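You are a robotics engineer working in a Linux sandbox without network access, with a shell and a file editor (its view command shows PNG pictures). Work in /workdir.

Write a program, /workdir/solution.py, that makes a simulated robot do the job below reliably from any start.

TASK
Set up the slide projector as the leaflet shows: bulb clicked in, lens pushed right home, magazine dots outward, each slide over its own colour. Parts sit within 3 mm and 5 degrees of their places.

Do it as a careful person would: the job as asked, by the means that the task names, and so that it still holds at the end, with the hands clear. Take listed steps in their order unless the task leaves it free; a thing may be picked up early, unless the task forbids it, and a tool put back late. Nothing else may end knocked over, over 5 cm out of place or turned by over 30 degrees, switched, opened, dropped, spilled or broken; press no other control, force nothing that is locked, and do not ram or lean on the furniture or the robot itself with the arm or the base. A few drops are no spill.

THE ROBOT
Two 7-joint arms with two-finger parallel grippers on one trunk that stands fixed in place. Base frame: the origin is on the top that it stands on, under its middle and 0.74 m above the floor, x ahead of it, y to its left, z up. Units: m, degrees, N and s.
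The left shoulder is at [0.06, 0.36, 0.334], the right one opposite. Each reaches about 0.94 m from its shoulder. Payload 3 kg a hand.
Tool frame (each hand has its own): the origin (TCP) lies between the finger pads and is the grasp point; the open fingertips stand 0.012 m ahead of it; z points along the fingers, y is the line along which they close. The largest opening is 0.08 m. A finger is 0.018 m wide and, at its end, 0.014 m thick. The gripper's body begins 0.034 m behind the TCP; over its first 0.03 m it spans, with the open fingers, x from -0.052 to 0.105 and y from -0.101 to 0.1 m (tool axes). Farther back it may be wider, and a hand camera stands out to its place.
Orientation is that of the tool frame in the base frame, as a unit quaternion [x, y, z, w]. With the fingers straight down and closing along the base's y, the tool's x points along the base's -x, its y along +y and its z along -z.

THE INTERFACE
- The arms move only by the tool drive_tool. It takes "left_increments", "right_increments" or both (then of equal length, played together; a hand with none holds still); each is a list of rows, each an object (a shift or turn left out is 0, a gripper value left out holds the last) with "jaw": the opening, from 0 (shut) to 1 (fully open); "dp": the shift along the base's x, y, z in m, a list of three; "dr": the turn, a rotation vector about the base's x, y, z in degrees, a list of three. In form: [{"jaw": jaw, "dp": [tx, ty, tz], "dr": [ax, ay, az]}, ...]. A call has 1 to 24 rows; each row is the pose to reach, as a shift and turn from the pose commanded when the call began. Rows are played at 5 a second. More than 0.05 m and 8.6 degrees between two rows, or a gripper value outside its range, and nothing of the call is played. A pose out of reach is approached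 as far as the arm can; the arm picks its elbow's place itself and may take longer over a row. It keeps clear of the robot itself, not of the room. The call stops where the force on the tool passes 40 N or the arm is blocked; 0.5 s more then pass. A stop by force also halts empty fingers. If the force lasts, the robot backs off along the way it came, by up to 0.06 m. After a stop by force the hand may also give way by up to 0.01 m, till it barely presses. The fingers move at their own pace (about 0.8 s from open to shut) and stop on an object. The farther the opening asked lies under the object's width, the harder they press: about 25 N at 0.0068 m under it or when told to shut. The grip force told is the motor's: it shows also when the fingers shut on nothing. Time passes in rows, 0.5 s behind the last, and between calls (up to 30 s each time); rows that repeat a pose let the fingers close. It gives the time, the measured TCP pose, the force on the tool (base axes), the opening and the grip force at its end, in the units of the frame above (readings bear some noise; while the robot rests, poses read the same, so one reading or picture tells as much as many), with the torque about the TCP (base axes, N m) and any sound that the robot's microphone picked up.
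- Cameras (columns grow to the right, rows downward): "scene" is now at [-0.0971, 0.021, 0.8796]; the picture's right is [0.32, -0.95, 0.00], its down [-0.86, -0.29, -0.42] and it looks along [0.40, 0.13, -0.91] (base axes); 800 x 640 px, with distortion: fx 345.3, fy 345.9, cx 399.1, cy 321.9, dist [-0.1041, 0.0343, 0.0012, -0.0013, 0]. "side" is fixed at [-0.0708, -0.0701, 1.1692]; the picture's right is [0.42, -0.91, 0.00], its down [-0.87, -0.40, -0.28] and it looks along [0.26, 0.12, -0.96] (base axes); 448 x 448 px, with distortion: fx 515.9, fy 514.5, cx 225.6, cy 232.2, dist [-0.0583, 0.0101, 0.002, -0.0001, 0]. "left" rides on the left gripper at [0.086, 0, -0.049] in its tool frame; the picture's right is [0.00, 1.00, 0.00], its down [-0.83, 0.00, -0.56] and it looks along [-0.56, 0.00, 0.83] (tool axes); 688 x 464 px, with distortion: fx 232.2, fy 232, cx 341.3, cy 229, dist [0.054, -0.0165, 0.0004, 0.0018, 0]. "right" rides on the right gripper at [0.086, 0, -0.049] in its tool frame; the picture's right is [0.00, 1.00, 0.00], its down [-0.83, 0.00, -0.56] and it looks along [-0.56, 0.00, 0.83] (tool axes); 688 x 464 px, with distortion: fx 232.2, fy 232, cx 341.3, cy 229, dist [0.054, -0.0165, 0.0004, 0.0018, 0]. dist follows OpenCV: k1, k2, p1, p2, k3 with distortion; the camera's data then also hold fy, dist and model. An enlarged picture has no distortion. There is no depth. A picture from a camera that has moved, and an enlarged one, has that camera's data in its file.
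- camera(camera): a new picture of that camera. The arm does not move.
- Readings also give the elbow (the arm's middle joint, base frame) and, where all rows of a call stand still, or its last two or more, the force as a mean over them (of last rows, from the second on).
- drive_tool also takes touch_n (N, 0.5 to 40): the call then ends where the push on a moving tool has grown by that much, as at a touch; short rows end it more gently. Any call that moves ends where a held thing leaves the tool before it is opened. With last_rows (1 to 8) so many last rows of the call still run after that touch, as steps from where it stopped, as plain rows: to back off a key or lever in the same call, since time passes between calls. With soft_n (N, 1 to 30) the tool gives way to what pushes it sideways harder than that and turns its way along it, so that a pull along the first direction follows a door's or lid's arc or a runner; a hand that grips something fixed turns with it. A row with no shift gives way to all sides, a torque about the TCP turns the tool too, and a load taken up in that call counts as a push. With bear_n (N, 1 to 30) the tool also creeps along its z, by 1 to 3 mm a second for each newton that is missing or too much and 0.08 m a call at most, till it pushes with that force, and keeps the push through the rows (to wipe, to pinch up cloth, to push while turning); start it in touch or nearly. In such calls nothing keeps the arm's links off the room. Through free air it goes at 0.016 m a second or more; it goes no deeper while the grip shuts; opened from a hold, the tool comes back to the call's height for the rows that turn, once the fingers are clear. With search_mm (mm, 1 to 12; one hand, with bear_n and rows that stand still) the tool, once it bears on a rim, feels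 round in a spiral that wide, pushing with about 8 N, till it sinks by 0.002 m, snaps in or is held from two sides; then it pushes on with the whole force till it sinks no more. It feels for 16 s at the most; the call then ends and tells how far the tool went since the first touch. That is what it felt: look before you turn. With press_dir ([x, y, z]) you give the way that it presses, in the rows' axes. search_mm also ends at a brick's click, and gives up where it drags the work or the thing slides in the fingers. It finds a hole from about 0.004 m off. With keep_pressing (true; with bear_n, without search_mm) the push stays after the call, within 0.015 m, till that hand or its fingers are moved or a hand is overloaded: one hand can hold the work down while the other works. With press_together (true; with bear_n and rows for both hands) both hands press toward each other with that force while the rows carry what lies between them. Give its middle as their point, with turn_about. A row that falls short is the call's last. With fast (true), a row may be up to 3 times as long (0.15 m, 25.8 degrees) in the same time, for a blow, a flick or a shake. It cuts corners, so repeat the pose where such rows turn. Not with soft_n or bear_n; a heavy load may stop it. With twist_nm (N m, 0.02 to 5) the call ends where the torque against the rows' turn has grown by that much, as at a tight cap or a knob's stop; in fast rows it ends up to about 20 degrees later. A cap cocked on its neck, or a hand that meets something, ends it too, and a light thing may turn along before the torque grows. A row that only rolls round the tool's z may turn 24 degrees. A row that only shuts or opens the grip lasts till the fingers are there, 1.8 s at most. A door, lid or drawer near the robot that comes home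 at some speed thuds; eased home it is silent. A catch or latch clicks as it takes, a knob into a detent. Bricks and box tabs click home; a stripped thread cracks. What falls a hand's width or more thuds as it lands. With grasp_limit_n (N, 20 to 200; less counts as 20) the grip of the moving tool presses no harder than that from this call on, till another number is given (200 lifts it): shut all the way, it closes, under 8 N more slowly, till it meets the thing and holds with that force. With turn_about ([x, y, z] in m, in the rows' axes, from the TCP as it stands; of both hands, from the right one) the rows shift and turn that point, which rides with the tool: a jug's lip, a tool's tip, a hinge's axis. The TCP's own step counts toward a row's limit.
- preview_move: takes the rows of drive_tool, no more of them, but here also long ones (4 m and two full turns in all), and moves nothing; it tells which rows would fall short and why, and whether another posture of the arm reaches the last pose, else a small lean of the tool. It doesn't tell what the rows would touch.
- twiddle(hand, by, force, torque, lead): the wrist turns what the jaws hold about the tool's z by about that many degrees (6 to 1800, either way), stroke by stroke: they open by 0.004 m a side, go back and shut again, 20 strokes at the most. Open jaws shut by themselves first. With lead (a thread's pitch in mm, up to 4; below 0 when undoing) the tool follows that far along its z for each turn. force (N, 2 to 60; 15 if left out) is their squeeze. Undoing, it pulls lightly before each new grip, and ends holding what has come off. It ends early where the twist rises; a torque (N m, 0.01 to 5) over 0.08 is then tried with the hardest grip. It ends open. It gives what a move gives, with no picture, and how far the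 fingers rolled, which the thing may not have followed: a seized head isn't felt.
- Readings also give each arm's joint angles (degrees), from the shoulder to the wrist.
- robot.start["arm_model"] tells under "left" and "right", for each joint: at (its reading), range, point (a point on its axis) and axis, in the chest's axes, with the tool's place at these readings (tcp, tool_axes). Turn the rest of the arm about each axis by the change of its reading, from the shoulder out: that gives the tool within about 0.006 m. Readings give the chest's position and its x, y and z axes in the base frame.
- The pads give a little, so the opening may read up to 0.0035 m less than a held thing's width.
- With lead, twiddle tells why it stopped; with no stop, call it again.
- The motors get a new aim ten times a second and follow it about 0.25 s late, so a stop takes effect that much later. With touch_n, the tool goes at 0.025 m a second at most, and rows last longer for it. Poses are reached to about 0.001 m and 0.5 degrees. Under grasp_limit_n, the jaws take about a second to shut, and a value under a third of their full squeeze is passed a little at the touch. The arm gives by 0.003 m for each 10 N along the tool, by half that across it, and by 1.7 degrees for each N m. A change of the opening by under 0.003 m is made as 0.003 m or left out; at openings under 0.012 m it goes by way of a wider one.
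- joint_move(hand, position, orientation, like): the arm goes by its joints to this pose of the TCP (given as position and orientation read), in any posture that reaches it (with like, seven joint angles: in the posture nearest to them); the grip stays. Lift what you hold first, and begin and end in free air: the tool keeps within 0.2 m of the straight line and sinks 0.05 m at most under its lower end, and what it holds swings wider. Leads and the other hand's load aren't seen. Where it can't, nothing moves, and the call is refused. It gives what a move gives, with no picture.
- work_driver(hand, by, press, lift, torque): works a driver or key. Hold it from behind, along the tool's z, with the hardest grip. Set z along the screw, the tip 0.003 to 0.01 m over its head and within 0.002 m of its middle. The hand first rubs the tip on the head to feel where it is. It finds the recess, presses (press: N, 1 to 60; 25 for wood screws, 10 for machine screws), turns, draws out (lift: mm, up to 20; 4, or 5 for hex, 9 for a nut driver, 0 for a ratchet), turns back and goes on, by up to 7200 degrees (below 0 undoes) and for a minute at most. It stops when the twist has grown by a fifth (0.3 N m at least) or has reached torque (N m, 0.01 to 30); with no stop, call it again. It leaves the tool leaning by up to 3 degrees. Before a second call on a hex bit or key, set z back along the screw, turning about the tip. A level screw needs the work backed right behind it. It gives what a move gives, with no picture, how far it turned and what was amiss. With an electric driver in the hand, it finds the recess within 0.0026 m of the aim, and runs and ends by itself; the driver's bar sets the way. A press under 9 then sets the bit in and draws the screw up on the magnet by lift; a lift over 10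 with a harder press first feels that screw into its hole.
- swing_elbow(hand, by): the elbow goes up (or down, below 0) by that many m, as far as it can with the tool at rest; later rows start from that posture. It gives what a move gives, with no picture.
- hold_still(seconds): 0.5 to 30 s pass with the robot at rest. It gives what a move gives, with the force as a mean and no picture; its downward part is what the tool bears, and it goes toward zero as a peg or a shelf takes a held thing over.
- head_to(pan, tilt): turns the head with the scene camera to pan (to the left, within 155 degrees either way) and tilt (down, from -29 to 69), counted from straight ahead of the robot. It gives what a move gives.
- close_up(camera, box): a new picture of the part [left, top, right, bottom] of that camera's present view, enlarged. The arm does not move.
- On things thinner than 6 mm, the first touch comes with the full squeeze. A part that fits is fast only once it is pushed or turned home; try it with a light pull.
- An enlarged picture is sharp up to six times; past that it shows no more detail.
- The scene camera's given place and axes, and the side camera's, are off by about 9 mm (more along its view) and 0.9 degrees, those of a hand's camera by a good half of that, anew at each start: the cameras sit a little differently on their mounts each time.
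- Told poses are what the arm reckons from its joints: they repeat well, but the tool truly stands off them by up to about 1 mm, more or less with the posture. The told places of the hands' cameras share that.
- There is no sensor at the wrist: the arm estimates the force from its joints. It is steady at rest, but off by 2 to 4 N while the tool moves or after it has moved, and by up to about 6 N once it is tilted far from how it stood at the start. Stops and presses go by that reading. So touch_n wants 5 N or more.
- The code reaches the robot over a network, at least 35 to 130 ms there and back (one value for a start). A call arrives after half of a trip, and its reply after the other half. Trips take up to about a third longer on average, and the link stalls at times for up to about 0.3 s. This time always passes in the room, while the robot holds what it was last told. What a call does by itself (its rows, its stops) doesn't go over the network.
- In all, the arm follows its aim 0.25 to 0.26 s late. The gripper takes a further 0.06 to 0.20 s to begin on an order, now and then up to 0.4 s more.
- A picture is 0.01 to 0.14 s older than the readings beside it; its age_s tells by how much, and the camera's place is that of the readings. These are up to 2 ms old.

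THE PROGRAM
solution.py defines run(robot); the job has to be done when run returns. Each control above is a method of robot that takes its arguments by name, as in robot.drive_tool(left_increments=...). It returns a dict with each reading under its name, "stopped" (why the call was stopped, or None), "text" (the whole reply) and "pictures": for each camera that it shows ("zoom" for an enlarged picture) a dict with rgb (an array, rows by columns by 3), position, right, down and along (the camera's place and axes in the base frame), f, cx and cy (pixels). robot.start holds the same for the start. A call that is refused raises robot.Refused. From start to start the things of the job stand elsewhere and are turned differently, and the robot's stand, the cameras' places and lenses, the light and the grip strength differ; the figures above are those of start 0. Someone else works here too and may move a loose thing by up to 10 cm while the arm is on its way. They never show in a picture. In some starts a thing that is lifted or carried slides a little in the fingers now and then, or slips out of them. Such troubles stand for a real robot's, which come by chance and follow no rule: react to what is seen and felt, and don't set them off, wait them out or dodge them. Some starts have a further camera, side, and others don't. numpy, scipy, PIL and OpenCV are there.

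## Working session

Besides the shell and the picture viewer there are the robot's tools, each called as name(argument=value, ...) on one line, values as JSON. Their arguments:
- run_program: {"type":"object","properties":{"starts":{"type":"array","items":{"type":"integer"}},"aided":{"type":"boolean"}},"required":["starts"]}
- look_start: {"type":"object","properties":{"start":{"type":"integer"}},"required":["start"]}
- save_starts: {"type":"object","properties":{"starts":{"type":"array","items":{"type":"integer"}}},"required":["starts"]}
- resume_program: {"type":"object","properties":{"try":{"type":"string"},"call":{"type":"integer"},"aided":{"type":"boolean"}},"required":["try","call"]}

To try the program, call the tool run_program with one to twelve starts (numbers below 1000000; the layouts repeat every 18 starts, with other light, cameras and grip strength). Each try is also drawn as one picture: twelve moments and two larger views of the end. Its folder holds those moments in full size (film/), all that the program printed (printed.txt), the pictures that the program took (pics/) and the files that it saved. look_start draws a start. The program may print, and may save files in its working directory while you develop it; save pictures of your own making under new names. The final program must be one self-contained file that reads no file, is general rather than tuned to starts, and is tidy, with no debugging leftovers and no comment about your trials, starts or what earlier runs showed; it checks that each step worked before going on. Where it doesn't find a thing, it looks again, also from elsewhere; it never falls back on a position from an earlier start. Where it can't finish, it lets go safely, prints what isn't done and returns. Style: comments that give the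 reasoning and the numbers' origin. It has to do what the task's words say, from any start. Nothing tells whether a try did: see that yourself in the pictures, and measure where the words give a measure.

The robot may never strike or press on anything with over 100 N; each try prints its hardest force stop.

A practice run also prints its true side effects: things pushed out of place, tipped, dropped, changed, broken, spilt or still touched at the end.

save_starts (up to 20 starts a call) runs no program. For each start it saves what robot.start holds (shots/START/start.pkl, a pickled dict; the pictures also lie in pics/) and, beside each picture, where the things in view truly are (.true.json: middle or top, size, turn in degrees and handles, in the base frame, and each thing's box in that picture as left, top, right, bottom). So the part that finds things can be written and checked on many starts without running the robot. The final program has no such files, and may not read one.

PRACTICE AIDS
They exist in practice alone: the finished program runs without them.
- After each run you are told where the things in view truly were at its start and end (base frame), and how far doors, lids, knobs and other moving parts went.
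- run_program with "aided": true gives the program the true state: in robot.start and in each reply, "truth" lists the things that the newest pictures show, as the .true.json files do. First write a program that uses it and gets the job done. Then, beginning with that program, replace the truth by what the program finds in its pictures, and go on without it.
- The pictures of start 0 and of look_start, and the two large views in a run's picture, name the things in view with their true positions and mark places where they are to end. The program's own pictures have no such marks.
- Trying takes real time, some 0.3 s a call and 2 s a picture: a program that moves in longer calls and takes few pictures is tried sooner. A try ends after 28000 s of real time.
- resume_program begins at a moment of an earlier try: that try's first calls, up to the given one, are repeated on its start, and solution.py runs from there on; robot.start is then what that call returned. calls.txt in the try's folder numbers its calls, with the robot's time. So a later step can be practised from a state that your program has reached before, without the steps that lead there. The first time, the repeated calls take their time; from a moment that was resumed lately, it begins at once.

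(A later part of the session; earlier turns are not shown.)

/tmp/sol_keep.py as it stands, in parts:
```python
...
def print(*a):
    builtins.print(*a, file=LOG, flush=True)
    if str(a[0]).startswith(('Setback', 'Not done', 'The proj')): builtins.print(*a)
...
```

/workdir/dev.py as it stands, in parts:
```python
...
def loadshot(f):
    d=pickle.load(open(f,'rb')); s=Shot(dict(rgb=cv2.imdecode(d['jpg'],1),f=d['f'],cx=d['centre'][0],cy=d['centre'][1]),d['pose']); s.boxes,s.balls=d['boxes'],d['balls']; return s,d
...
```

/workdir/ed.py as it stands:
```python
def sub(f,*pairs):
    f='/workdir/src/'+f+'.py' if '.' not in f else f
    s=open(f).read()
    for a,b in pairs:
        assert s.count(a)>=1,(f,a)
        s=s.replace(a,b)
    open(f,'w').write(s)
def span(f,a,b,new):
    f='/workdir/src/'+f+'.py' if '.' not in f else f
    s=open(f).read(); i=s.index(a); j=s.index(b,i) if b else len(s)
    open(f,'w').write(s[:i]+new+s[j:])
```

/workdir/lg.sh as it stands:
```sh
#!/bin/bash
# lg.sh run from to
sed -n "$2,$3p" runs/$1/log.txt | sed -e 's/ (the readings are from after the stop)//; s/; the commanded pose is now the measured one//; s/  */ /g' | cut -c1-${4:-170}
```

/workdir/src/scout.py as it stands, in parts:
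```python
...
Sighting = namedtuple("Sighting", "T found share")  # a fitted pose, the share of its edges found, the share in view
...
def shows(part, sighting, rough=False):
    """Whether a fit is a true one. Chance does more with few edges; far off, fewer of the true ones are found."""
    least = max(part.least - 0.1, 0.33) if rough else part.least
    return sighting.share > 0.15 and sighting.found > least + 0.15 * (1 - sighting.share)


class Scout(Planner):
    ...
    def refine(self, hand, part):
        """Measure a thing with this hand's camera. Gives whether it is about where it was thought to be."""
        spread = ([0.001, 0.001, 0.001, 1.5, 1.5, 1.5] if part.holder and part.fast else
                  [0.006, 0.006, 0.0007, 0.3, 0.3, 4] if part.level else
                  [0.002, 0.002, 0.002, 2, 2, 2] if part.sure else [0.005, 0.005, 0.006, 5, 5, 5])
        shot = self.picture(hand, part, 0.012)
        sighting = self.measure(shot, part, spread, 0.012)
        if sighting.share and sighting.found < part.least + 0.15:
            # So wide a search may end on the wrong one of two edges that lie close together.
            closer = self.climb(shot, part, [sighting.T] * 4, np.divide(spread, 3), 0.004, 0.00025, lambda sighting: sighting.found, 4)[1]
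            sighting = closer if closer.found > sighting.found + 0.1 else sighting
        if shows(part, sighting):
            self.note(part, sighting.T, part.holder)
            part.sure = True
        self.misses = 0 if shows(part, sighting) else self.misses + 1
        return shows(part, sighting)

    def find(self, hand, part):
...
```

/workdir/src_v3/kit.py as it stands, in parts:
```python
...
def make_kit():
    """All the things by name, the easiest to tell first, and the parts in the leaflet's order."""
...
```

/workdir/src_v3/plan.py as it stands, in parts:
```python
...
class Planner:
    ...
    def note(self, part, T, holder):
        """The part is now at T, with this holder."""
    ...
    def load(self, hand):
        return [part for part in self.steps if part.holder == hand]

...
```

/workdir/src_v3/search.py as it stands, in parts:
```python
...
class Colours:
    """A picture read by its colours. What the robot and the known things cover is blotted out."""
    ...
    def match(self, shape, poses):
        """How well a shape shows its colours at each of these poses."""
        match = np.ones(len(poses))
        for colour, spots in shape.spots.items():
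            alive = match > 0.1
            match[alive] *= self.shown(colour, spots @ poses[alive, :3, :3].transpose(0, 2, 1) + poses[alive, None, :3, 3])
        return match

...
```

```bash
cd /workdir && grep -n TRULY runs/044*/log.txt | cut -c1-150; n=$(grep -n "TRULY MOVED proj" runs/044_start216/log.txt | head -1| cut -d: -f1); ./lg.sh 044_start216 $((n-5)) $((n+8)) 170; echo; n=$(grep -n "in the way" runs/044_start219/log.txt | cut -d: -f1); ./lg.sh 044_start219 $((n-10)) $((n+14)) 170; echo;  n=$(grep -n "no way\.$" runs/044_start233/log.txt | cut -d: -f1); ./lg.sh 044_start233 $((n-8)) $((n+10)) 170
```

```text
runs/044_start216/log.txt:8:      ! TRULY MOVED projector [60. 11.  0.] between None 38.9 joint_move
runs/044_start219/log.txt:103:      ! TRULY MOVED magazine [11. 21.  0.] between None 367.0 drive_tool
runs/044_start219/log.txt:104:      ! TRULY MOVED magazine [25. 50.  0.] between 367.0 370.0 drive_tool
runs/044_start224/log.txt:60:      ! TRULY MOVED cover [-45. -29.   0.] between 175.5 177.4 joint_move
runs/044_start233/log.txt:85:      ! TRULY MOVED lens [ -1. -68.  -1.] between 285.9 287.7 joint_move
 recover False t 10 real 9
 survey t 12 real 10
 overview -> True
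 look_out lamp block t 12 real 77
 look_out lamp block t 35 real 87
 ! TRULY MOVED projector [60. 11. 0.] between None 38.9 joint_move
 f001_lamp_block climb5 w0.283 found 0.87 share 1.00 moved [-1.4 -3.4 -0.1] [ 0. -0. 2.7] vs truth [ 0.4 -0. -0.6]
 survey -> leaflet [600 51 1]; projector [215 152 1] d61; cover [344 426 1] d2; magazine [ 383 -213 0] d1; lens [347 -54 27] d2; red slide [ 189 -157 29] d2; blue slide [
== install bulb t 42 real 94
 inspect projector t 42 real 94
 f002_projector refine found 0.09 share 0.99 moved [ 0.2 11.1 -0.5] [-0.1 0.1 -0.6] vs truth [-59.9 0.3 0. ]
 f003_projector climb5 w0.343 found 0.75 share 0.96 moved [-0.5 0.9 0.4] [-0. 0. 1.] vs truth [-0.2 -0.9 0.4]
 f004_projector refine found 0.66 share 0.96 moved [-0. 0. -0.1] [-0. 0. -0.] vs truth [-0.3 -0.9 0.3]
 plan_pick -> bulb 14.8 left grip w57 c3.0 visit 0.8 [-27. 27. -21. 130. 26. 75. 3.]

== install magazine t 338 real 379
 f049_magazine refine found 0.69 share 1.00 moved [0.9 0.6 0.7] [-0.1 -0.2 -0.3] vs truth [0.3 0.1 0.4]
 read_dots -> magazine None
 f050_magazine refine found 0.83 share 1.00 moved [ 0.2 0.7 -0.6] [-0. 0.1 0. ] vs truth [ 0.5 0.8 -0.2]
 read_dots -> magazine red white blue yellow green
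 plan_pick -> magazine 6.07 right grip w58 c0.0 visit 2.4 [ 6. 7. 3. 152. -1. 21. -61.]
 f051_magazine refine found 0.74 share 1.00 moved [-0.5 -0.7 0.2] [-0.1 -0. -0.2] vs truth [ 0.1 0.1 -0. ]
 ! TRULY MOVED magazine [11. 21. 0.] between None 367.0 drive_tool
 ! TRULY MOVED magazine [25. 50. 0.] between 367.0 370.0 drive_tool
 > drive_tool 370.0 stopped in row 12 (right hand): TOUCH
Setback: something is in the way of the fingers at the magazine.
 recover False t 372 real 399
 survey t 373 real 399
 overview -> True
 f052_magazine confirm found 0.11 share 1.00 moved [-7.2 -3.2 -0.2] [ 0.1 -0. 4. ] vs truth [-43.1 -74.1 -0.2]
 f053_magazine climb5 w0.116 found 0.54 share 1.00 moved [ 2.5 -0.6 -0.3] [-0. 0.1 0.7] vs truth [-0.7 0. -0.3]
 f054_magazine climb12 w0.102 found 0.49 share 1.00 moved [ 3.2 -1. 0.4] [-2. -4.8 0.6] vs truth [ 0. -0.3 0.4]
 survey -> leaflet [643 77 0]; projector [331 110 0] d0; magazine [ 501 -258 0] d1; red slide [ 210 -179 29] d2; blue slide [ 190 -210 29] d1; yellow slide [ 244 -114 29]
== install magazine t 378 real 432
 f055_magazine refine found 0.83 share 1.00 moved [1.2 1.4 0.1] [ 0. -0.1 -0. ] vs truth [ 0.6 1.4 -0.2]
 read_dots -> magazine red white blue yellow green
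 plan_pick -> magazine 5.7 right grip w58 c0.0 visit 2.1 [ 10. 13. 6. 143. -3. 25. -54.]
 f056_magazine refine found 0.73 share 1.00 moved [-0.6 -0.3 0.4] [-0.1 -0. -0.1] vs truth [-0. 1.1 0.2]
 grasp -> width 58.0
 f057_magazine check_hold found 0.79 share 0.97 moved [1.2 0.1 0.2] [ 0.3 -0.1 0.1] vs truth [-0.2 0.5 0.2]

 recover False t 11 real 6
 survey t 12 real 6
 overview -> True
 survey -> leaflet [602 -49 1]; projector [300 10 0] d1; cover [501 288 0] d1; magazine [ 465 -399 0] d3; lens [ 370 -179 23] d2; red slide [ 224 -320 29] d2; blue slide 
== install bulb t 12 real 70
 inspect projector t 12 real 70
 f001_projector refine found 0.69 share 1.00 moved [-1.4 -0.6 -0.2] [-0.1 0.3 -0.3] vs truth [-1.6 0.2 0.1]
 plan_pick -> bulb 15.4 left grip w28 c3.7 visit 9.3 [ 32. -53. 113. 159. 35. 65. -54.]
Setback: the left arm finds no way.
 recover False t 39 real 101
 survey t 43 real 102
 overview -> True
 survey -> leaflet [602 -49 1]; projector [298 9 0] d2; cover [501 288 0] d1; magazine [ 465 -399 0] d3; lens [ 370 -179 23] d2; red slide [ 224 -320 29] d2; blue slide [
== install bulb t 48 real 119
 plan_pick -> bulb 16.5 right grip w57 c3.0 visit 2.5 [ 36. 31. 44. 132. -41. 20. -8.]
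 f002_bulb refine found 0.76 share 1.00 moved [ 1. -1.3 0.3] [-0. 0. 1.7] vs truth [0.1 0.1 0.3]
 grasp -> width 56.3
 f003_bulb check_hold found 0.62 share 0.86 moved [0.8 0. 0. ] [-0.1 0.3 0.1] vs truth [ 0.3 -0.8 0.2]
 set_down bulb t 74 real 137
```

```bash
cd /workdir && cat src/search.py; sed -n 252,272p src/scout.py; cat dv.py | head -60
```

```text
# ---------------------------------------------------------------- finding things by their colours
WOOD = np.float32([140, 98, 66])  # each picture is balanced so that the table shows this colour
# Brightness, warmth and greenness of each colour in such pictures, and how widely each of them scatters.
PAINTS = {"wood": (4.65, 0.69, 0.02, 0.35, 0.13, 0.05), "pine": (4.95, 0.64, 0.045, 0.18, 0.1, 0.05),
          "hole": (4.1, 0.65, 0.03, 0.35, 0.25, 0.08), "enamel": (4.9, 0.03, 0.04, 0.35, 0.12, 0.06),
          "black": (4.1, 0.17, 0, 0.3, 0.2, 0.06), "steel": (5.15, 0.2, 0.01, 0.55, 0.18, 0.06),
          "glass": (4.67, 0.25, 0.015, 0.45, 0.22, 0.06), "brass": (4.45, 1.08, 0.22, 0.6, 0.35, 0.12),
          "grey": (4.95, 0.26, 0.03, 0.4, 0.13, 0.06), "jade": (4.55, 0.03, 0.37, 0.4, 0.17, 0.13),
          "red": (4.35, 1.2, -0.42, 0.5, 0.35, 0.18), "white": (5.3, 0.23, 0.01, 0.35, 0.15, 0.06),
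          "blue": (4.5, -0.6, -0.15, 0.5, 0.4, 0.15), "yellow": (4.8, 1.3, 0.36, 0.5, 0.4, 0.16),
          "green": (4.4, 0.22, 0.5, 0.5, 0.2, 0.18)}
VIVID = ("red", "blue", "yellow", "green", "brass")  # close to, these look purer still
RIVALS = {"green": "jade", "jade": "green", "white": "grey", "grey": "white"}  # these are easily mistaken
BALL = unit([v for v in itertools.product((-1, 0, 1), repeat=3) if any(v)])  # points all round a unit ball


class Colours:
    """A picture read by its colours. What the robot and the known things cover is blotted out."""

    def __init__(self, shot):
        self.shot, self.maps = shot, {}
        pixels = shot.rgb[::4, ::4].reshape(-1, 3).astype(np.float32)
        r, g, b = np.log(pixels + 5).T
        wood = (r - b > 0.45) & (r - b < 1.2) & (abs(g - (r + b) / 2) < 0.12)
        gain = WOOD / np.median(pixels[wood], 0) if wood.mean() > 0.03 else 1.15
        r, g, b = np.moveaxis(np.log(cv2.GaussianBlur(shot.rgb.astype(np.float32), (0, 0), 0.7) * gain + 12), -1, 0)
        self.channels = np.dstack([(r + g + b) / 3, r - b, g - (r + b) / 2])
        self.glare = np.float32(0.8) * (shot.rgb.min(-1) > 245)  # metal may mirror the lamp
        self.covered = np.zeros(shot.rgb.shape[:2], np.uint8)
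        self.uncover()

    def uncover(self):
        """Leave only the robot blotted out."""
        self.covered[:] = 0
        self.cover(self.shot.boxes + FRAME_BOXES)
        for *centre, radius in self.shot.balls:
            self.blot(centre + 1.15 * radius * BALL, self.covered)

    def blot(self, points, mask):
        """Mark in a mask what lies within the outline of these points."""
        if (apply(inv(self.shot.pose), points)[:, 2] > 0.01).any():
            pixels = np.clip(self.shot.project(points), -2e4, 2e4).astype(np.int32)
            cv2.fillConvexPoly(mask, cv2.convexHull(pixels), 1)
        return mask

    def cover(self, boxes, margin=0.001):
        for T, half in boxes:
            self.blot(apply(T, SIGNS * (half + margin)), self.covered)

    def likeness(self, colour):
        """A map of how well the pixels match a colour, 0 to 1."""
        if colour not in self.maps:
            like = self.nearness(colour)
            if colour in RIVALS:
                like = like * np.minimum(like / self.nearness(RIVALS[colour]), 1)
            self.maps[colour] = np.maximum(like, self.glare) if colour in ("grey", "steel") else like
        return self.maps[colour]

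    def nearness(self, colour):
        middle, scatter = np.float32(PAINTS[colour]).reshape(2, 3)
        hue, channels = middle / scatter * np.float32([0, 1, 1]), self.channels / scatter
        if colour in VIVID:
            channels[..., 1:] /= np.maximum(channels @ hue / (hue @ hue), 1)[..., None]
        return 1 / (1 + np.square(np.square(channels - middle / scatter) @ np.ones(3, np.float32)) / 3)

    def table(self):
        """Two opposite corners of the table, a little inside its edges, from the wide stretches of wood in the picture."""
        wood = cv2.morphologyEx((cv2.blur(self.likeness("wood"), (9, 9)) > 0.4).astype(np.uint8), cv2.MORPH_OPEN, np.ones((35, 35)))
        _, labels, sizes, _ = cv2.connectedComponentsWithStats(wood)
        wood &= (sizes[:, 4] > 0.05 * wood.sum())[labels]
        points = np.vstack([self.shot.on_level(np.argwhere(wood)[::50, ::-1], 0), *FOOT.values()])[:, :2]
        return np.maximum(points.min(0) + 0.025, [-0.03, -0.8]), np.minimum(points.max(0) - 0.025, [0.9, 0.8])

    def plain(self):
        """Where the picture shows wood with no more contrast than its grain has."""
        contrast = cv2.morphologyEx(self.channels[..., 0], cv2.MORPH_GRADIENT, np.ones((7, 7)))
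        return (self.likeness("wood") > 0.3) & (contrast < 0.3) & (self.covered == 0)

    def shown(self, colour, points):
        """For each row of points, how well they show a colour. Where they are covered, that counts a little."""
        column, row = np.moveaxis(np.clip(self.shot.project(points), 0, self.shot.size - 1).round().astype(int), -1, 0)
        likeness = self.likeness(colour.split()[-1])[row, column]
        if colour.startswith("not "):
            return np.where(self.covered[row, column], np.maximum(1 - likeness, 0.7), 1 - likeness).mean(-1)
        return np.where(self.covered[row, column], 0.2 + 0.2 * likeness, likeness).mean(-1)

    def match(self, shape, poses):
        """How well a shape shows its colours at each of these poses."""
        match = np.ones(len(poses))
        for colour, spots in shape.spots.items():
            alive = match > 0.1
            match[alive] *= self.shown(colour, spots @ poses[alive, :3, :3].transpose(0, 2, 1) + poses[alive, None, :3, 3])
        return match

    def explained(self, colour, points):
        """Of the pixels in this colour that lie in or near the outline of these points, the share inside it."""
        shows = (self.likeness(colour) > 0.3) > self.covered
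        inside, near = (np.count_nonzero(self.blot(some, np.zeros_like(self.covered)) & shows)
                        for some in (points, points.mean(0) + 0.045 * BALL))
        return (inside + 10) / (near + 10)

    def candidates(self, shape, stance, area, most=5):
        """The poses in this stance, between these two corners of an area, that match best: (match, pose)."""
        def posed(places):
            poses = np.tile(SAME, (len(places), 1, 1))
            poses[:, :2, 3], poses[:, :3, :3] = places[:, :2], Rotation.from_rotvec(places[:, 2:] * Z).as_matrix()
            return poses @ stance

        colour, key = shape.key[0], apply(stance, shape.key[1])
        size = np.linalg.norm(np.vstack(list(shape.spots.values())), axis=1).max()
        step, yaws = min(size / 10, 0.015), np.radians(np.arange(0, 360, 10))
        seeds = self.shot.on_level(np.argwhere((self.likeness(colour) > 0.4) > self.covered)[:, ::-1], key[2])[:, :2]
        seeds = seeds[((seeds > area[0]) & (seeds < area[1])).all(1)]
        cells, index, counts = np.unique(np.round(seeds / step) @ [1, 1e4], return_inverse=True, return_counts=True)
        if not len(cells):
            return []
        seeds = np.column_stack([np.bincount(index, seeds[:, i]) / counts for i in (0, 1)])
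        yaws, seeds = np.tile(yaws, len(seeds)), np.repeat(seeds, len(yaws), 0)
        c, s = np.cos(yaws), np.sin(yaws)
        places = np.column_stack([seeds[:, 0] - c * key[0] + s * key[1], seeds[:, 1] - s * key[0] - c * key[1], yaws])
        match = np.concatenate([self.match(shape, posed(some)) for some in np.array_split(places, len(places) // 5000 + 1)])
        rng, found = np.random.default_rng(0), []
        while len(found) < most and match.max() > 0.14:
            best = places[np.argmax(match)]
            match[np.linalg.norm(places[:, :2] - best[:2], axis=1) < size / 2] = 0
            for narrow in (1, 0.6, 0.3):
                tries = best + np.vstack([O, rng.normal(size=(150, 3))]) * [step, step, 0.1] * narrow
                matches = self.match(shape, posed(tries))
                best = tries[np.argsort(-matches)[:8]].mean(0)
            found.append((matches.max(), posed(best[None])[0]))
        return found
        def worth_whole(sighting):
            """A plate also has to account for all of its colour thereabouts."""
            outline = corners(placed(sighting.T, part.boxes))
            return worth(sighting) * (colours.explained(part.shape.key[0], outline) ** 2 if isinstance(part, Plate) else 1)

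        def worth_fallen(sighting):
            """It has to rest on something, and can't lie in the table or right through a plate."""
            there = (sighting.T @ boxes)[None]
            if isinstance(part, Plate) and abs(facing(colours.shot, sighting.T)) < 0.15:
                return 0.0  # any two lines would pass for a plate that is seen edge-on
            return worth_whole(sighting) * (box_gap(there, halves, *ground)[0] < 0.008 and box_gap(there, halves, *thin)[0] > -0.005)

        self.blot_out(colours, self.known())
        part.level = part.name != "lens"
        value, best = self.climb(colours.shot, part, self.guesses(part, colours, area, False),
                                 *ROUGH.get(part.name, ROUGH["level"]), 0.0006, worth_standing, 5)
        # Standing in line with its mates makes up for faint edges, such as those of the condenser, which mirrors the wood.
        level, good = part.level, value > 0 and best.share > (0.6 if part.home else 0.15) and shows(
            part, best._replace(found=best.found + 0.06 * in_row(best)), rough=True)
        if part.home and part.last is not None:
            # It may have fallen, and then on top of another thing too. So many poses need a closer fit.
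from dev import *
import dev; everything(); from dev import *
exec(open('devtail.py').read().split('_measure = ')[0].replace("LOG = open('log.txt', 'w')","LOG=sys.stdout").replace('def print','def _print'))
LAY=json.load(open('layouts.json'))
def truths(d,start):
    tr=dict(truth_pose(t,t.get('azimuth',0)) for t in LAY[str(start%18)].values())
    tr.update(dict(truth_pose(t) for t in d.get('truth') or [] if 'yaw' in t and NAMES.get(t['name'],t['name'])!='bulb')); return tr
def loadstate(f):
    d=pickle.load(open(f,'rb')); rig=Rig.__new__(Rig); rig.read,rig.mount,rig.head=d['read'],d['mount'],d['head']; rig.rested=True
    J=Job(rig)
    for n,q in d['parts'].items():
        p=J.kit[n]
        for k in 'T level sure fast last decoys seat'.split(): setattr(p,k,q[k])
        p.holder=J.kit.get(q['holder'],q['holder'])
        if q['grip']: p.grip=(p.grips+p.spare+[Grip(*q['grip'])])[q['gi']]
    J.walls,J.bare,J.failures,J.area,J.table=d['walls'],d['bare'],d['failures'],d['area'],d['table']; J.racks={J.kit[n]:b for n,b in d['racks'].items()}
    return J
def gi(p,g): return ([x is g for x in p.grips+p.spare]+[True]).index(True)
```

```bash
cd /workdir && grep -n "def loadshot" -A8 dev.py; cat > t57.py <<'E'
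from dv import *
import glob
kit,_=make_kit()
rows=[]
for f in sorted(glob.glob('runs/03[34]*/f*slide.pkl')+glob.glob('runs/04[24]*/f*slide.pkl')+glob.glob('runs/04[24]*/f*heat_filter.pkl')+glob.glob('runs/04[24]*/f*condenser.pkl')):
    d=pickle.load(open(f,'rb'))
    if d['who']!='refine': continue
    p=kit[d['part']]
    if not shows(p,Sighting(d['T'],d['found'],d['share'])): continue
    s=loadshot(f); s=s[0] if isinstance(s,tuple) else s
    c=Colours(s)
    mates=[q for q in kit.values() if isinstance(q,Plate) and q.home is p.home]
    m={q.name:c.match(q.shape,d['T'][None])[0] for q in mates}
    own=m.pop(p.name); o=max(m,key=m.get)
    rows.append((own/(m[o]+1e-3),own,m[o],o,f))
rows.sort()
print(len(rows))
for r in rows[:25]: print('%.2f own %.2f other %.2f %s %s'%r)
print(np.percentile([r[1] for r in rows],[0,1,5,50]))
E
OMP_NUM_THREADS=1 python3 t57.py
```

```text
19:def loadshot(f):
20-    d=pickle.load(open(f,'rb')); s=Shot(dict(rgb=cv2.imdecode(d['jpg'],1),f=d['f'],cx=d['centre'][0],cy=d['centre'][1]),d['pose']); s.boxes,s.balls=d['boxes'],d['balls']; return s,d
21-def everything():
22-    for f in 'rig kit plan scout job'.split(): exec(open(f'/workdir/src/{f}.py').read(),globals())
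492
1.08 own 0.05 other 0.05 yellow slide runs/033_start57/f112_blue_slide.pkl
1.45 own 0.19 other 0.13 heat filter runs/042_start208/f011_condenser.pkl
1.51 own 0.22 other 0.15 heat filter runs/044_start216/f022_condenser.pkl
1.59 own 0.21 other 0.13 heat filter runs/044_start216/f021_condenser.pkl
1.66 own 0.26 other 0.16 condenser runs/044_start216/f029_heat_filter.pkl
1.69 own 0.28 other 0.17 condenser runs/042_start208/f019_heat_filter.pkl
1.70 own 0.29 other 0.17 condenser runs/044_start226/f017_heat_filter.pkl
1.71 own 0.27 other 0.16 condenser runs/042_start208/f013_heat_filter.pkl
2.33 own 0.31 other 0.13 condenser runs/044_start232/f027_heat_filter.pkl
2.55 own 0.24 other 0.09 blue slide runs/044_start216/f089_white_slide.pkl
2.72 own 0.08 other 0.03 yellow slide runs/033_start57/f103_blue_slide.pkl
2.82 own 0.26 other 0.09 condenser runs/044_start216/f023_heat_filter.pkl
2.84 own 0.10 other 0.03 yellow slide runs/033_start57/f133_blue_slide.pkl
3.22 own 0.16 other 0.05 green slide runs/033_start54/f070_white_slide.pkl
3.97 own 0.04 other 0.01 heat filter runs/044_start219/f022_condenser.pkl
3.98 own 0.20 other 0.05 green slide runs/034_start54/f065_white_slide.pkl
4.13 own 0.45 other 0.11 green slide runs/042_start205/f047_blue_slide.pkl
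5.02 own 0.26 other 0.05 green slide runs/034_start170/f076_white_slide.pkl
5.05 own 0.18 other 0.03 yellow slide runs/033_start57/f114_blue_slide.pkl
5.63 own 0.22 other 0.04 yellow slide runs/033_start57/f101_blue_slide.pkl
5.66 own 0.38 other 0.07 yellow slide runs/042_start208/f092_green_slide.pkl
6.32 own 0.18 other 0.03 blue slide runs/042_start211/f063_white_slide.pkl
6.36 own 0.26 other 0.04 heat filter runs/042_start200/f024_condenser.pkl
6.58 own 0.22 other 0.03 heat filter runs/042_start209/f031_condenser.pkl
6.86 own 0.55 other 0.08 yellow slide runs/042_start207/f071_green_slide.pkl
[0.041 0.1   0.235 0.599]
```

```bash
cd /workdir && python3 - <<'E'
from ed import *
sub('scout',('''        if shows(part, sighting):
            self.note(part, sighting.T, part.holder)
            part.sure = True
        self.misses = 0 if shows(part, sighting) else self.misses + 1
        return shows(part, sighting)
''','''        good = shows(part, sighting) and not (isinstance(part, Plate) and self.mistaken(shot, part, sighting.T))
        if good:
            self.note(part, sighting.T, part.holder)
            part.sure = True
        self.misses = 0 if good else self.misses + 1
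        return good

    def mistaken(self, shot, plate, T):
        """Whether the plate that shows at T is clearly another one; their edges are alike."""
        colours = Colours(shot)
        match = {other: colours.match(other.shape, T[None])[0] for other in self.steps
                 if isinstance(other, Plate) and other.home is plate.home}
        return max(match.values()) > max(2 * match[plate], 0.2)
'''))
E
grep -l "magazine isn't to be seen" runs/0[34]*/log.txt; for f in runs/0[234]*/log.txt; do awk -v f=$f '/^== install/{p=$3" "$4} /^ +> .*held thing left/{c=$2; w=1} w&&/survey ->/{ n=p; sub(/ t$/,"",n); i=index($0,n" ["); print f, c, n, (i?substr($0,i+length(n),24):"-"); w=0}' $f; done; cat probe.py | head -40
```

```text
runs/030_start14/log.txt
runs/024_start6/log.txt joint_move lens  [ 315 -412   23] d2; re
runs/024_start6/log.txt joint_move magazine  [ 451 -478    0] d9; re
runs/024_start9/log.txt drive_tool heat filter  [220 196  30] d1; white
runs/028_start2/log.txt drive_tool magazine  [ 516 -184    0] d3; re
runs/028_start6/log.txt joint_move white slide  [459  38   1] d2; lamp 
runs/028_start6/log.txt joint_move green slide -
runs/028_start6/log.txt joint_move green slide  [378 120  29] d5; lamp 
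runs/030_start16/log.txt drive_tool heat filter  [228 362  28] d14; whit
runs/030_start16/log.txt joint_move heat filter  [227 362  29] d14; whit
runs/030_start17/log.txt drive_tool lens  [ 364 -184   22] d1; re
runs/030_start17/log.txt drive_tool magazine  [ 454 -395    0] d2; re
runs/030_start17/log.txt drive_tool magazine  [ 454 -395    0] d1; re
runs/031_start17/log.txt joint_move lens  [ 443 -525   13] d12; r
runs/031_start17/log.txt joint_move white slide  [412 627   8] d6; lamp 
runs/032_start14/log.txt joint_move heat filter  [189 192  30] d4; white
runs/032_start14/log.txt drive_tool magazine  [ 447 -284    0] d0; re
runs/033_start57/log.txt drive_tool blue slide  [ 185 -207   29] d8; la
runs/033_start6/log.txt joint_move blue slide  [254 -48   2] d1; yello
runs/034_start170/log.txt drive_tool magazine  [ 388 -139    0] d2; re
runs/034_start57/log.txt joint_move magazine  [440 -98   0] d12; red 
runs/042_start207/log.txt joint_move green slide -
runs/044_start219/log.txt drive_tool blue slide  [ 369 -192    2] d1; la
runs/044_start220/log.txt drive_tool heat filter  [207 204  30] d1; white
runs/044_start221/log.txt drive_tool green slide  [ 267 -257   29] d2; la
runs/044_start221/log.txt drive_tool green slide  [ 269 -258   29] d1; la
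runs/044_start232/log.txt drive_tool cover  [350 420  -1] d5; magaz


def run(robot):
    rig = Rig.__new__(Rig); rig.robot, rig.read, rig.sounds, rig.rested = robot, dict(robot.start), [], False
    start = rig.angles('left'); goal = np.array([-25., -4, 20, 150, -9, 63, -12])
    builtins.print(start, rig.tool('left')[:3, 3], rig.read['time'])
    for k in (0.5, 1):
        rig.bend('left', start + k * (goal - start))
        builtins.print(rig.angles('left'), rig.tool('left')[:3, 3], rig.read['time'], rig.read['text'][-200:])
    builtins.print(link_frames('left', start + np.linspace(0, 1, 9)[:, None] * (goal - start))[:, 7, :3, 3].round(3).tolist())
```

```bash
cd /workdir && cat src/edges.py
```

```text
# ---------------------------------------------------------------- fitting a part's edges to pictures
class Shape:
    """A part as the camera sees it: points on its edges, and convex solids that hide what lies behind.

    Each point has the edge's direction, the normals of the two faces that meet there, a radius if the edge
    is rounded, and a tone. A rounded edge, and a cylinder's flank, show only as an outline. The tone says
    how the part differs from whatever lies beyond its outline (see Shot.channels); 0 stands for unknown.
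    Its spots are points that show a colour from whichever side. All sizes are given in mm.
    """

    def __init__(self, spacing=2.0):
        self.spacing, self.rows, self.solids, self.spots, self.key = spacing, [], [], {}, None

    def paint(self, colour, *limits):
        """Spots all through a box; "not red" marks where the red has to end. The first box is what to look for."""
        ranges = [np.linspace(a, b, min(int(abs(b - a) / 6) + 1, 5)) for a, b in zip(limits[::2], limits[1::2])]
        spots = np.array(list(itertools.product(*ranges))) / 1000
        self.spots[colour] = np.vstack([self.spots.get(colour, spots[:0]), spots])
        self.key = self.key or (colour, spots.mean(0))

    def edge(self, points, along, normal1, normal2, radius=0.0, tone=(0, 0, 0), outline=False, printed=False):
        points = np.atleast_2d(points) / 1000
        for side in (1, -1) if radius else (0,):
            columns = [along, normal1, normal2, tone, [radius / 1000, side, outline, printed]]
            self.rows.append(np.hstack([points] + [np.broadcast_to(c, (len(points), np.shape(c)[-1])) for c in columns]))

    def line(self, a, b, *args, **kwargs):
        a, b = np.array(a, float), np.array(b, float)
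        n = max(1, int(round(np.linalg.norm(b - a) / self.spacing)))
        self.edge(a + (np.arange(n)[:, None] + 0.5) / n * (b - a), unit(b - a), *args, **kwargs)

    def solid(self, corners):
        planes = ConvexHull(np.array(corners, float) / 1000).equations
        self.solids.append(np.unique(planes.round(7), axis=0))

    def block(self, x0, x1, y0, y1, z0, z1, radius=0.0, edges=True, **kwargs):
        low, high = np.minimum([x0, y0, z0], [x1, y1, z1]), np.maximum([x0, y0, z0], [x1, y1, z1])
        middle, half = (low + high) / 2, (high - low) / 2 - radius
        self.solid([middle + s * (half + radius * axis) for s in SIGNS for axis in np.eye(3)])
        for i, j, k in ((0, 1, 2), (1, 2, 0), (2, 0, 1)) if edges else ():
            for s in SIGNS[SIGNS[:, i] < 0]:
                n1, n2 = np.eye(3)[j] * s[j], np.eye(3)[k] * s[k]
                a = middle + s * half
                self.line(a, a + 2 * half * np.eye(3)[i], n1, n2, radius, **kwargs)

    def bar(self, section, start, end, axes, ends=True, **kwargs):
        """A convex section (a, b) drawn out from start to end; axes names the axes of a, b and the length."""
        A = np.eye(3)[["xyz".index(c) for c in axes]]
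        section = np.array(section, float)
        self.solid([np.append(p, c) @ A for p in section for c in (start, end)])
        sides = np.roll(section, -1, 0) - section
        normals = unit(sides[:, ::-1] * [1, -1])
        normals *= np.sign((normals * (section - section.mean(0))).sum(1))[:, None]
        normals = np.column_stack([normals, np.zeros(len(section))]) @ A
        for i, p in enumerate(section):
            self.line(np.append(p, start) @ A, np.append(p, end) @ A, normals[i - 1], normals[i], **kwargs)
            for c, way in ((start, np.sign(start - end)), (end, np.sign(end - start))) if ends else ():
                self.line(np.append(p, c) @ A, np.append(p + sides[i], c) @ A, normals[i], way * A[2], **kwargs)

    def ring(self, centre, axis, r, at, normal1, normal2, radius=0.0, **kwargs):
        """A circular edge about an axis; the normals are (outward, along the axis)."""
        u, v, w = np.roll(np.eye(3), -"xyz".index(axis) - 1, 0)
        angle = np.linspace(0, 2 * np.pi, max(8, int(2 * np.pi * r / self.spacing)), endpoint=False)[:, None]
        out = np.cos(angle) * u + np.sin(angle) * v
        n1, n2 = (unit(n[0] * out + n[1] * w) for n in (normal1, normal2))
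        self.edge(centre + at * w + r * out, np.cross(w, out), n1, n2, radius, **kwargs)
        return centre + at * w + r * out

    def drum(self, centre, axis, r, start, end, rims=(True, True), flanks=True, hides=True, **kwargs):
        u, v, w = np.roll(np.eye(3), -"xyz".index(axis) - 1, 0)
        centre = np.array(centre, float)
        if hides:
            self.solid([centre + c * w + r * (np.cos(a) * u + np.sin(a) * v)
                        for a in np.arange(16) * np.pi / 8 for c in (start, end)])
        if flanks:
            self.line(centre + start * w, centre + end * w, [0, 0, 0], [0, 0, 0], r, **kwargs)
        for shown, at, way in zip(rims, (start, end), (-1, 1)):
            if shown:
                self.ring(centre, axis, r, at, (1, 0), (0, way), **kwargs)

    def seen_from(self, eye):
        """Edge points as seen from eye, their directions, outward normals and tones, and which of them show."""
        rows = np.vstack(self.rows)
        points, along, n1, n2, tone = (rows[:, i:i + 3] for i in range(0, 15, 3))
        radius, side, outline, printed = rows[:, 15:].T
        view = eye - points
        across = view - (view * along).sum(1)[:, None] * along
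        distance = np.maximum(np.linalg.norm(across, axis=1), 1e-6)
        across /= distance[:, None]
        lean = np.minimum(radius / distance, 1)[:, None]
        out = lean * across + np.sqrt(1 - lean ** 2) * side[:, None] * np.cross(along, across)
        front1, front2 = (n1 * view).sum(1) > 0, (n2 * view).sum(1) > 0
        rounded = radius > 0
        shows = np.where(rounded, ((out * n1).sum(1) >= 0) & ((out * n2).sum(1) >= 0),
                         np.where(outline > 0, front1 != front2, front1 | front2))
        shows &= distance > 0.25 * np.linalg.norm(view, axis=1)  # an edge seen end-on tells nothing
        shows &= (printed == 0) | ((n1 * unit(view)).sum(1) > 0.3)  # nor does print on a face seen edge-on
        points = points + radius[:, None] * out
        shows[shows] = ~hidden(points[shows], eye, self.solids)
        tone = tone * (rounded | (front1 != front2))[:, None]
        return points, along, np.where(rounded[:, None], out, n1 + n2), tone, shows


def hidden(points, eye, solids, skin=0.0003):
    """Which points have a convex solid between them and the eye; a solid's skin doesn't hide."""
    out = np.zeros(len(points), bool)
    for planes in solids:
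        here = points @ planes[:, :3].T + planes[:, 3] + skin
        there = planes[:, :3] @ eye + planes[:, 3] + skin
        with np.errstate(divide="ignore", invalid="ignore"):
            cross = here / (here - there)
        enter = np.where(here > 0, np.where(there > 0, 2, cross), 0).max(1)
        leave = np.where((there > 0) & (here <= 0), cross, 1).min(1)
        out |= enter < leave
    return out


def box_solids(boxes):
    """Boxes as convex solids."""
    return [np.column_stack([n, -n @ T[:3, 3] - np.tile(half, 2)])
            for T, half in boxes for n in [np.vstack([T[:3, :3].T, -T[:3, :3].T])]]


def told_pose(picture):
    return squared(pose(picture["position"], np.array([picture["right"], picture["down"], picture["along"]]).T))


class Shot:
    """An enlarged picture (these have no distortion) and where it was taken from."""

    def __init__(self, picture, T):
        self.pose = T
        self.rgb = np.asarray(picture["rgb"])
        self.f, self.centre = picture["f"], np.array([picture["cx"], picture["cy"]])
        self.size = np.array(self.rgb.shape[1::-1])
        self.boxes, self.balls = [], np.zeros((0, 4))  # the robot's own parts, which may be in the way
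        r, g, b = np.moveaxis(np.log(cv2.GaussianBlur(self.rgb.astype(np.float32), (0, 0), 0.8) + 30), -1, 0)
        # Brightness, warmth and greenness. Shade changes only the first, so the two others weigh more.
        self.channels = np.dstack([(r + g + b) / 3, (r - b) * 1.2, (g - (r + b) / 2) * 1.5])

    @property
    def eye(self):
        return self.pose[:3, 3]

    def project(self, points):
        local = ((points - self.eye).reshape(-1, 3) @ self.pose[:3, :3]).reshape(np.shape(points))
        return local[..., :2] / np.maximum(local[..., 2:], 1e-4) * self.f + self.centre

    def rays(self, pixels):
        xy = (np.asarray(pixels, float) - self.centre) / self.f
        return np.concatenate([xy, np.ones_like(xy[..., :1])], -1) @ self.pose[:3, :3].T

    def on_level(self, pixels, z):
        """Where the pixels' rays meet the level z."""
        rays = self.rays(pixels)
        return self.eye + rays * ((z - self.eye[2]) / np.minimum(rays[..., 2], -1e-3))[..., None]

    def sees(self, points, screens=(), border=4):
        pixels = self.project(points)
        ok = ((pixels > border) & (pixels < self.size - 1 - border)).all(1)
        ok[ok] = ~hidden(points[ok], self.eye, box_solids(self.boxes) + list(screens))
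        if len(self.balls):
            way = points - self.eye
            to_ball = self.balls[:, :3] - self.eye
            s = np.clip(way @ to_ball.T / (way ** 2).sum(1)[:, None], 0, 1)
            miss = np.linalg.norm(s[..., None] * way[:, None] - to_ball, axis=-1)
            ok &= (miss > self.balls[:, 3]).all(1)
        return ok

    def sample(self, image, pixels):
        flat = pixels.reshape(-1, pixels.shape[-2], 2).astype(np.float32)
        values = cv2.remap(image, flat[..., 0], flat[..., 1], cv2.INTER_LINEAR, borderMode=cv2.BORDER_REPLICATE)
        return values.reshape(pixels.shape[:-1] + image.shape[2:])


class Marks:
    """For each visible edge point of a posed shape: the picture's best edges across it, within `reach` (m)."""

    def __init__(self, shape, T, shot, reach, screens=(), most=900):
        points, along, outward, tone, shows = shape.seen_from(apply(inv(T), shot.eye))
        self.expected = shows.sum()
        shows[shows] = shot.sees(apply(T, points[shows]), screens)
        self.index = np.nonzero(shows)[0]
        if len(self.index) > most:
            self.index = self.index[np.linspace(0, len(self.index) - 1, most).astype(int)]
        self.shot, self.points, self.share = shot, points[self.index], shows.sum() / max(self.expected, 1)
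        along, outward, tone = along[self.index], outward[self.index], tone[self.index]
        self.pixels = shot.project(apply(T, self.points))
        if not len(self.index):
            return
        tangent = unit(shot.project(apply(T, self.points + 1e-4 * along)) - self.pixels + 1e-12)
        self.normal = tangent[:, ::-1] * [1, -1]
        beyond = shot.project(apply(T, self.points + 1e-4 * outward)) - self.pixels
        self.normal *= np.where((beyond * self.normal).sum(1) < 0, -1, 1)[:, None]
        self.scale = shot.f / np.median(apply(inv(shot.pose) @ T, self.points)[:, 2])  # pixels for a metre
        n = int(np.ceil(max(reach * self.scale, 3))) + 2
        across = self.pixels[:, None] + np.arange(-n, n + 1)[:, None] * self.normal[:, None]
        profile = np.mean([shot.sample(shot.channels, across + s * tangent[:, None]) for s in range(-4, 5, 2)], 0)
        step = profile[:, :-2] - profile[:, 2:]
        slope = np.linalg.norm(step, axis=-1)
        left, middle, right = slope[:, :-2], slope[:, 1:-1], slope[:, 2:]
        # Any clear edge counts about the same; a step of 0.06 (a few grey levels) counts half.
        strength = np.where((middle > left) & (middle >= right), middle ** 2 / (middle ** 2 + 0.06 ** 2), 0)
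        strength *= np.where((step[:, 1:-1] * tone[:, None]).sum(-1) < 0, 0.1, 1)
        offset = np.arange(-n + 2, n - 1) + 0.5 * (left - right) / np.minimum(left - 2 * middle + right, -1e-9)
        best = np.argsort(-strength, 1)[:, :6]
        self.strength = np.take_along_axis(strength, best, 1)
        self.offset = np.where(self.strength > 0, np.take_along_axis(offset, best, 1), 1e3)

    def shifts(self, T):
        """How far each point moves across its edge, in pixels, if the part stands at T."""
        return ((self.shot.project(apply(T, self.points)) - self.pixels) * self.normal).sum(1)

    def slopes(self, T, axes):
        """The points' shifts for each metre along, and radian about, these axes (a pose in the shape's frame)."""
        return np.stack([self.shifts(T @ axes @ twist(d * 1e-6) @ inv(axes)) * 1e6 for d in np.eye(6)], 1)

    def width(self, blur):
        return max(blur * self.scale, 0.8)

    def agreement(self, shifts, blur):
        """For each point and edge, 0 to 1: how well that edge of the picture lies within about `blur` (m) of it."""
        return self.strength / (1 + ((self.offset - shifts[:, None]) / self.width(blur)) ** 2) ** 2

    def scores(self, moves, slopes, blur):
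        """The summed agreement for many moves at once, from some 200 of the points."""
        every = len(self.index) // 200 + 1
        shifts = np.float32(moves @ slopes[::every].T / self.width(blur))
        best = np.zeros_like(shifts)
        for strength, offset in zip(np.float32(self.strength[::every].T), np.float32(self.offset[::every].T / self.width(blur))):
            np.maximum(best, strength / np.square(1 + np.square(offset - shifts)), out=best)
        return best.mean(1) * len(self.index)


def fit(shape, T, shots, spread, reach, screens=(), axes=None, blur=0.00025, seed=0):
    """Move a shape until its edges lie on the pictures' edges.

    spread is how far the true pose may be from T, in m and degrees, along and about the given axes (a pose;
    the base's axes through the shape's origin if left out); reach is how far the edges are sought. Gives the
    pose, the share of the visible edge points that found an edge there, and the share that was in view.
    """
    spread = np.append(spread[:3], np.radians(spread[3:])) + 1e-7
    prior = pose(T[:3, 3]) if axes is None else axes
    axes = inv(T) @ prior
    rng = np.random.default_rng(seed)

    def departure(T):
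        D = inv(prior) @ T @ axes
        return np.append(D[:3, 3], Rotation.from_matrix(D[:3, :3]).as_rotvec())

    for stage in range(4):
        marks = [m for m in (Marks(shape, T, s, reach, screens) for s in shots) if len(m.index) >= 8]
        if not marks:
            return T, 0.0, 0.0
        slopes = [m.slopes(T, axes) for m in marks]
        count = sum(len(m.index) for m in marks)
        move, start = np.zeros(6), departure(T)
        if stage == 0 and reach > 0.001:
            # Parallel edges make false fits, so try many poses at once and close in on the best few.
            leverage = np.sqrt(np.mean(np.vstack([(J / m.scale) ** 2 for J, m in zip(slopes, marks)]), 0))
            step, kept = np.minimum(spread, 0.4 * reach / (leverage + 1e-9)), np.zeros((1, 6))
            for narrow in (1, 0.45, 0.2, 0.1):
                tries = np.vstack([kept, kept[rng.integers(len(kept), size=500)] + rng.normal(size=(500, 6)) * step * narrow])
                score = sum(m.scores(tries, J, max(reach * narrow * 0.25, blur)) for J, m in zip(slopes, marks)) / count
                kept = tries[np.argsort(0.002 * (((tries + start) / spread) ** 2).sum(1) - score)[:12]]
            move = kept[0]
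        for width in (2.5, 2, 1.5, 1, 1, 1) if stage < 2 else (1, 1, 1):
            H, g = np.diag(spread ** -2.0), -(move + start) / spread ** 2
            for J, m in zip(slopes, marks):
                shifts = J @ move
                w = m.agreement(shifts, blur * width)
                pull = (w * (m.offset - shifts[:, None])).sum(1) / (w.sum(1) + 1e-9)
                # Neighbouring points err alike, so ten of them count as one measurement.
                w = w.max(1) / m.width(blur) ** 2 * 0.1
                H += (J.T * w) @ J
                g += J.T @ (w * pull)
            move = move + np.linalg.solve(H, g)
        T = squared(T @ axes @ twist(move) @ inv(axes))
        reach = max(reach / 3, 4 * blur)
    found = sum(m.agreement(J @ move, 2 * blur).max(1).sum() for J, m in zip(slopes, marks)) / count
    return T, found, max(m.share for m in marks)
```

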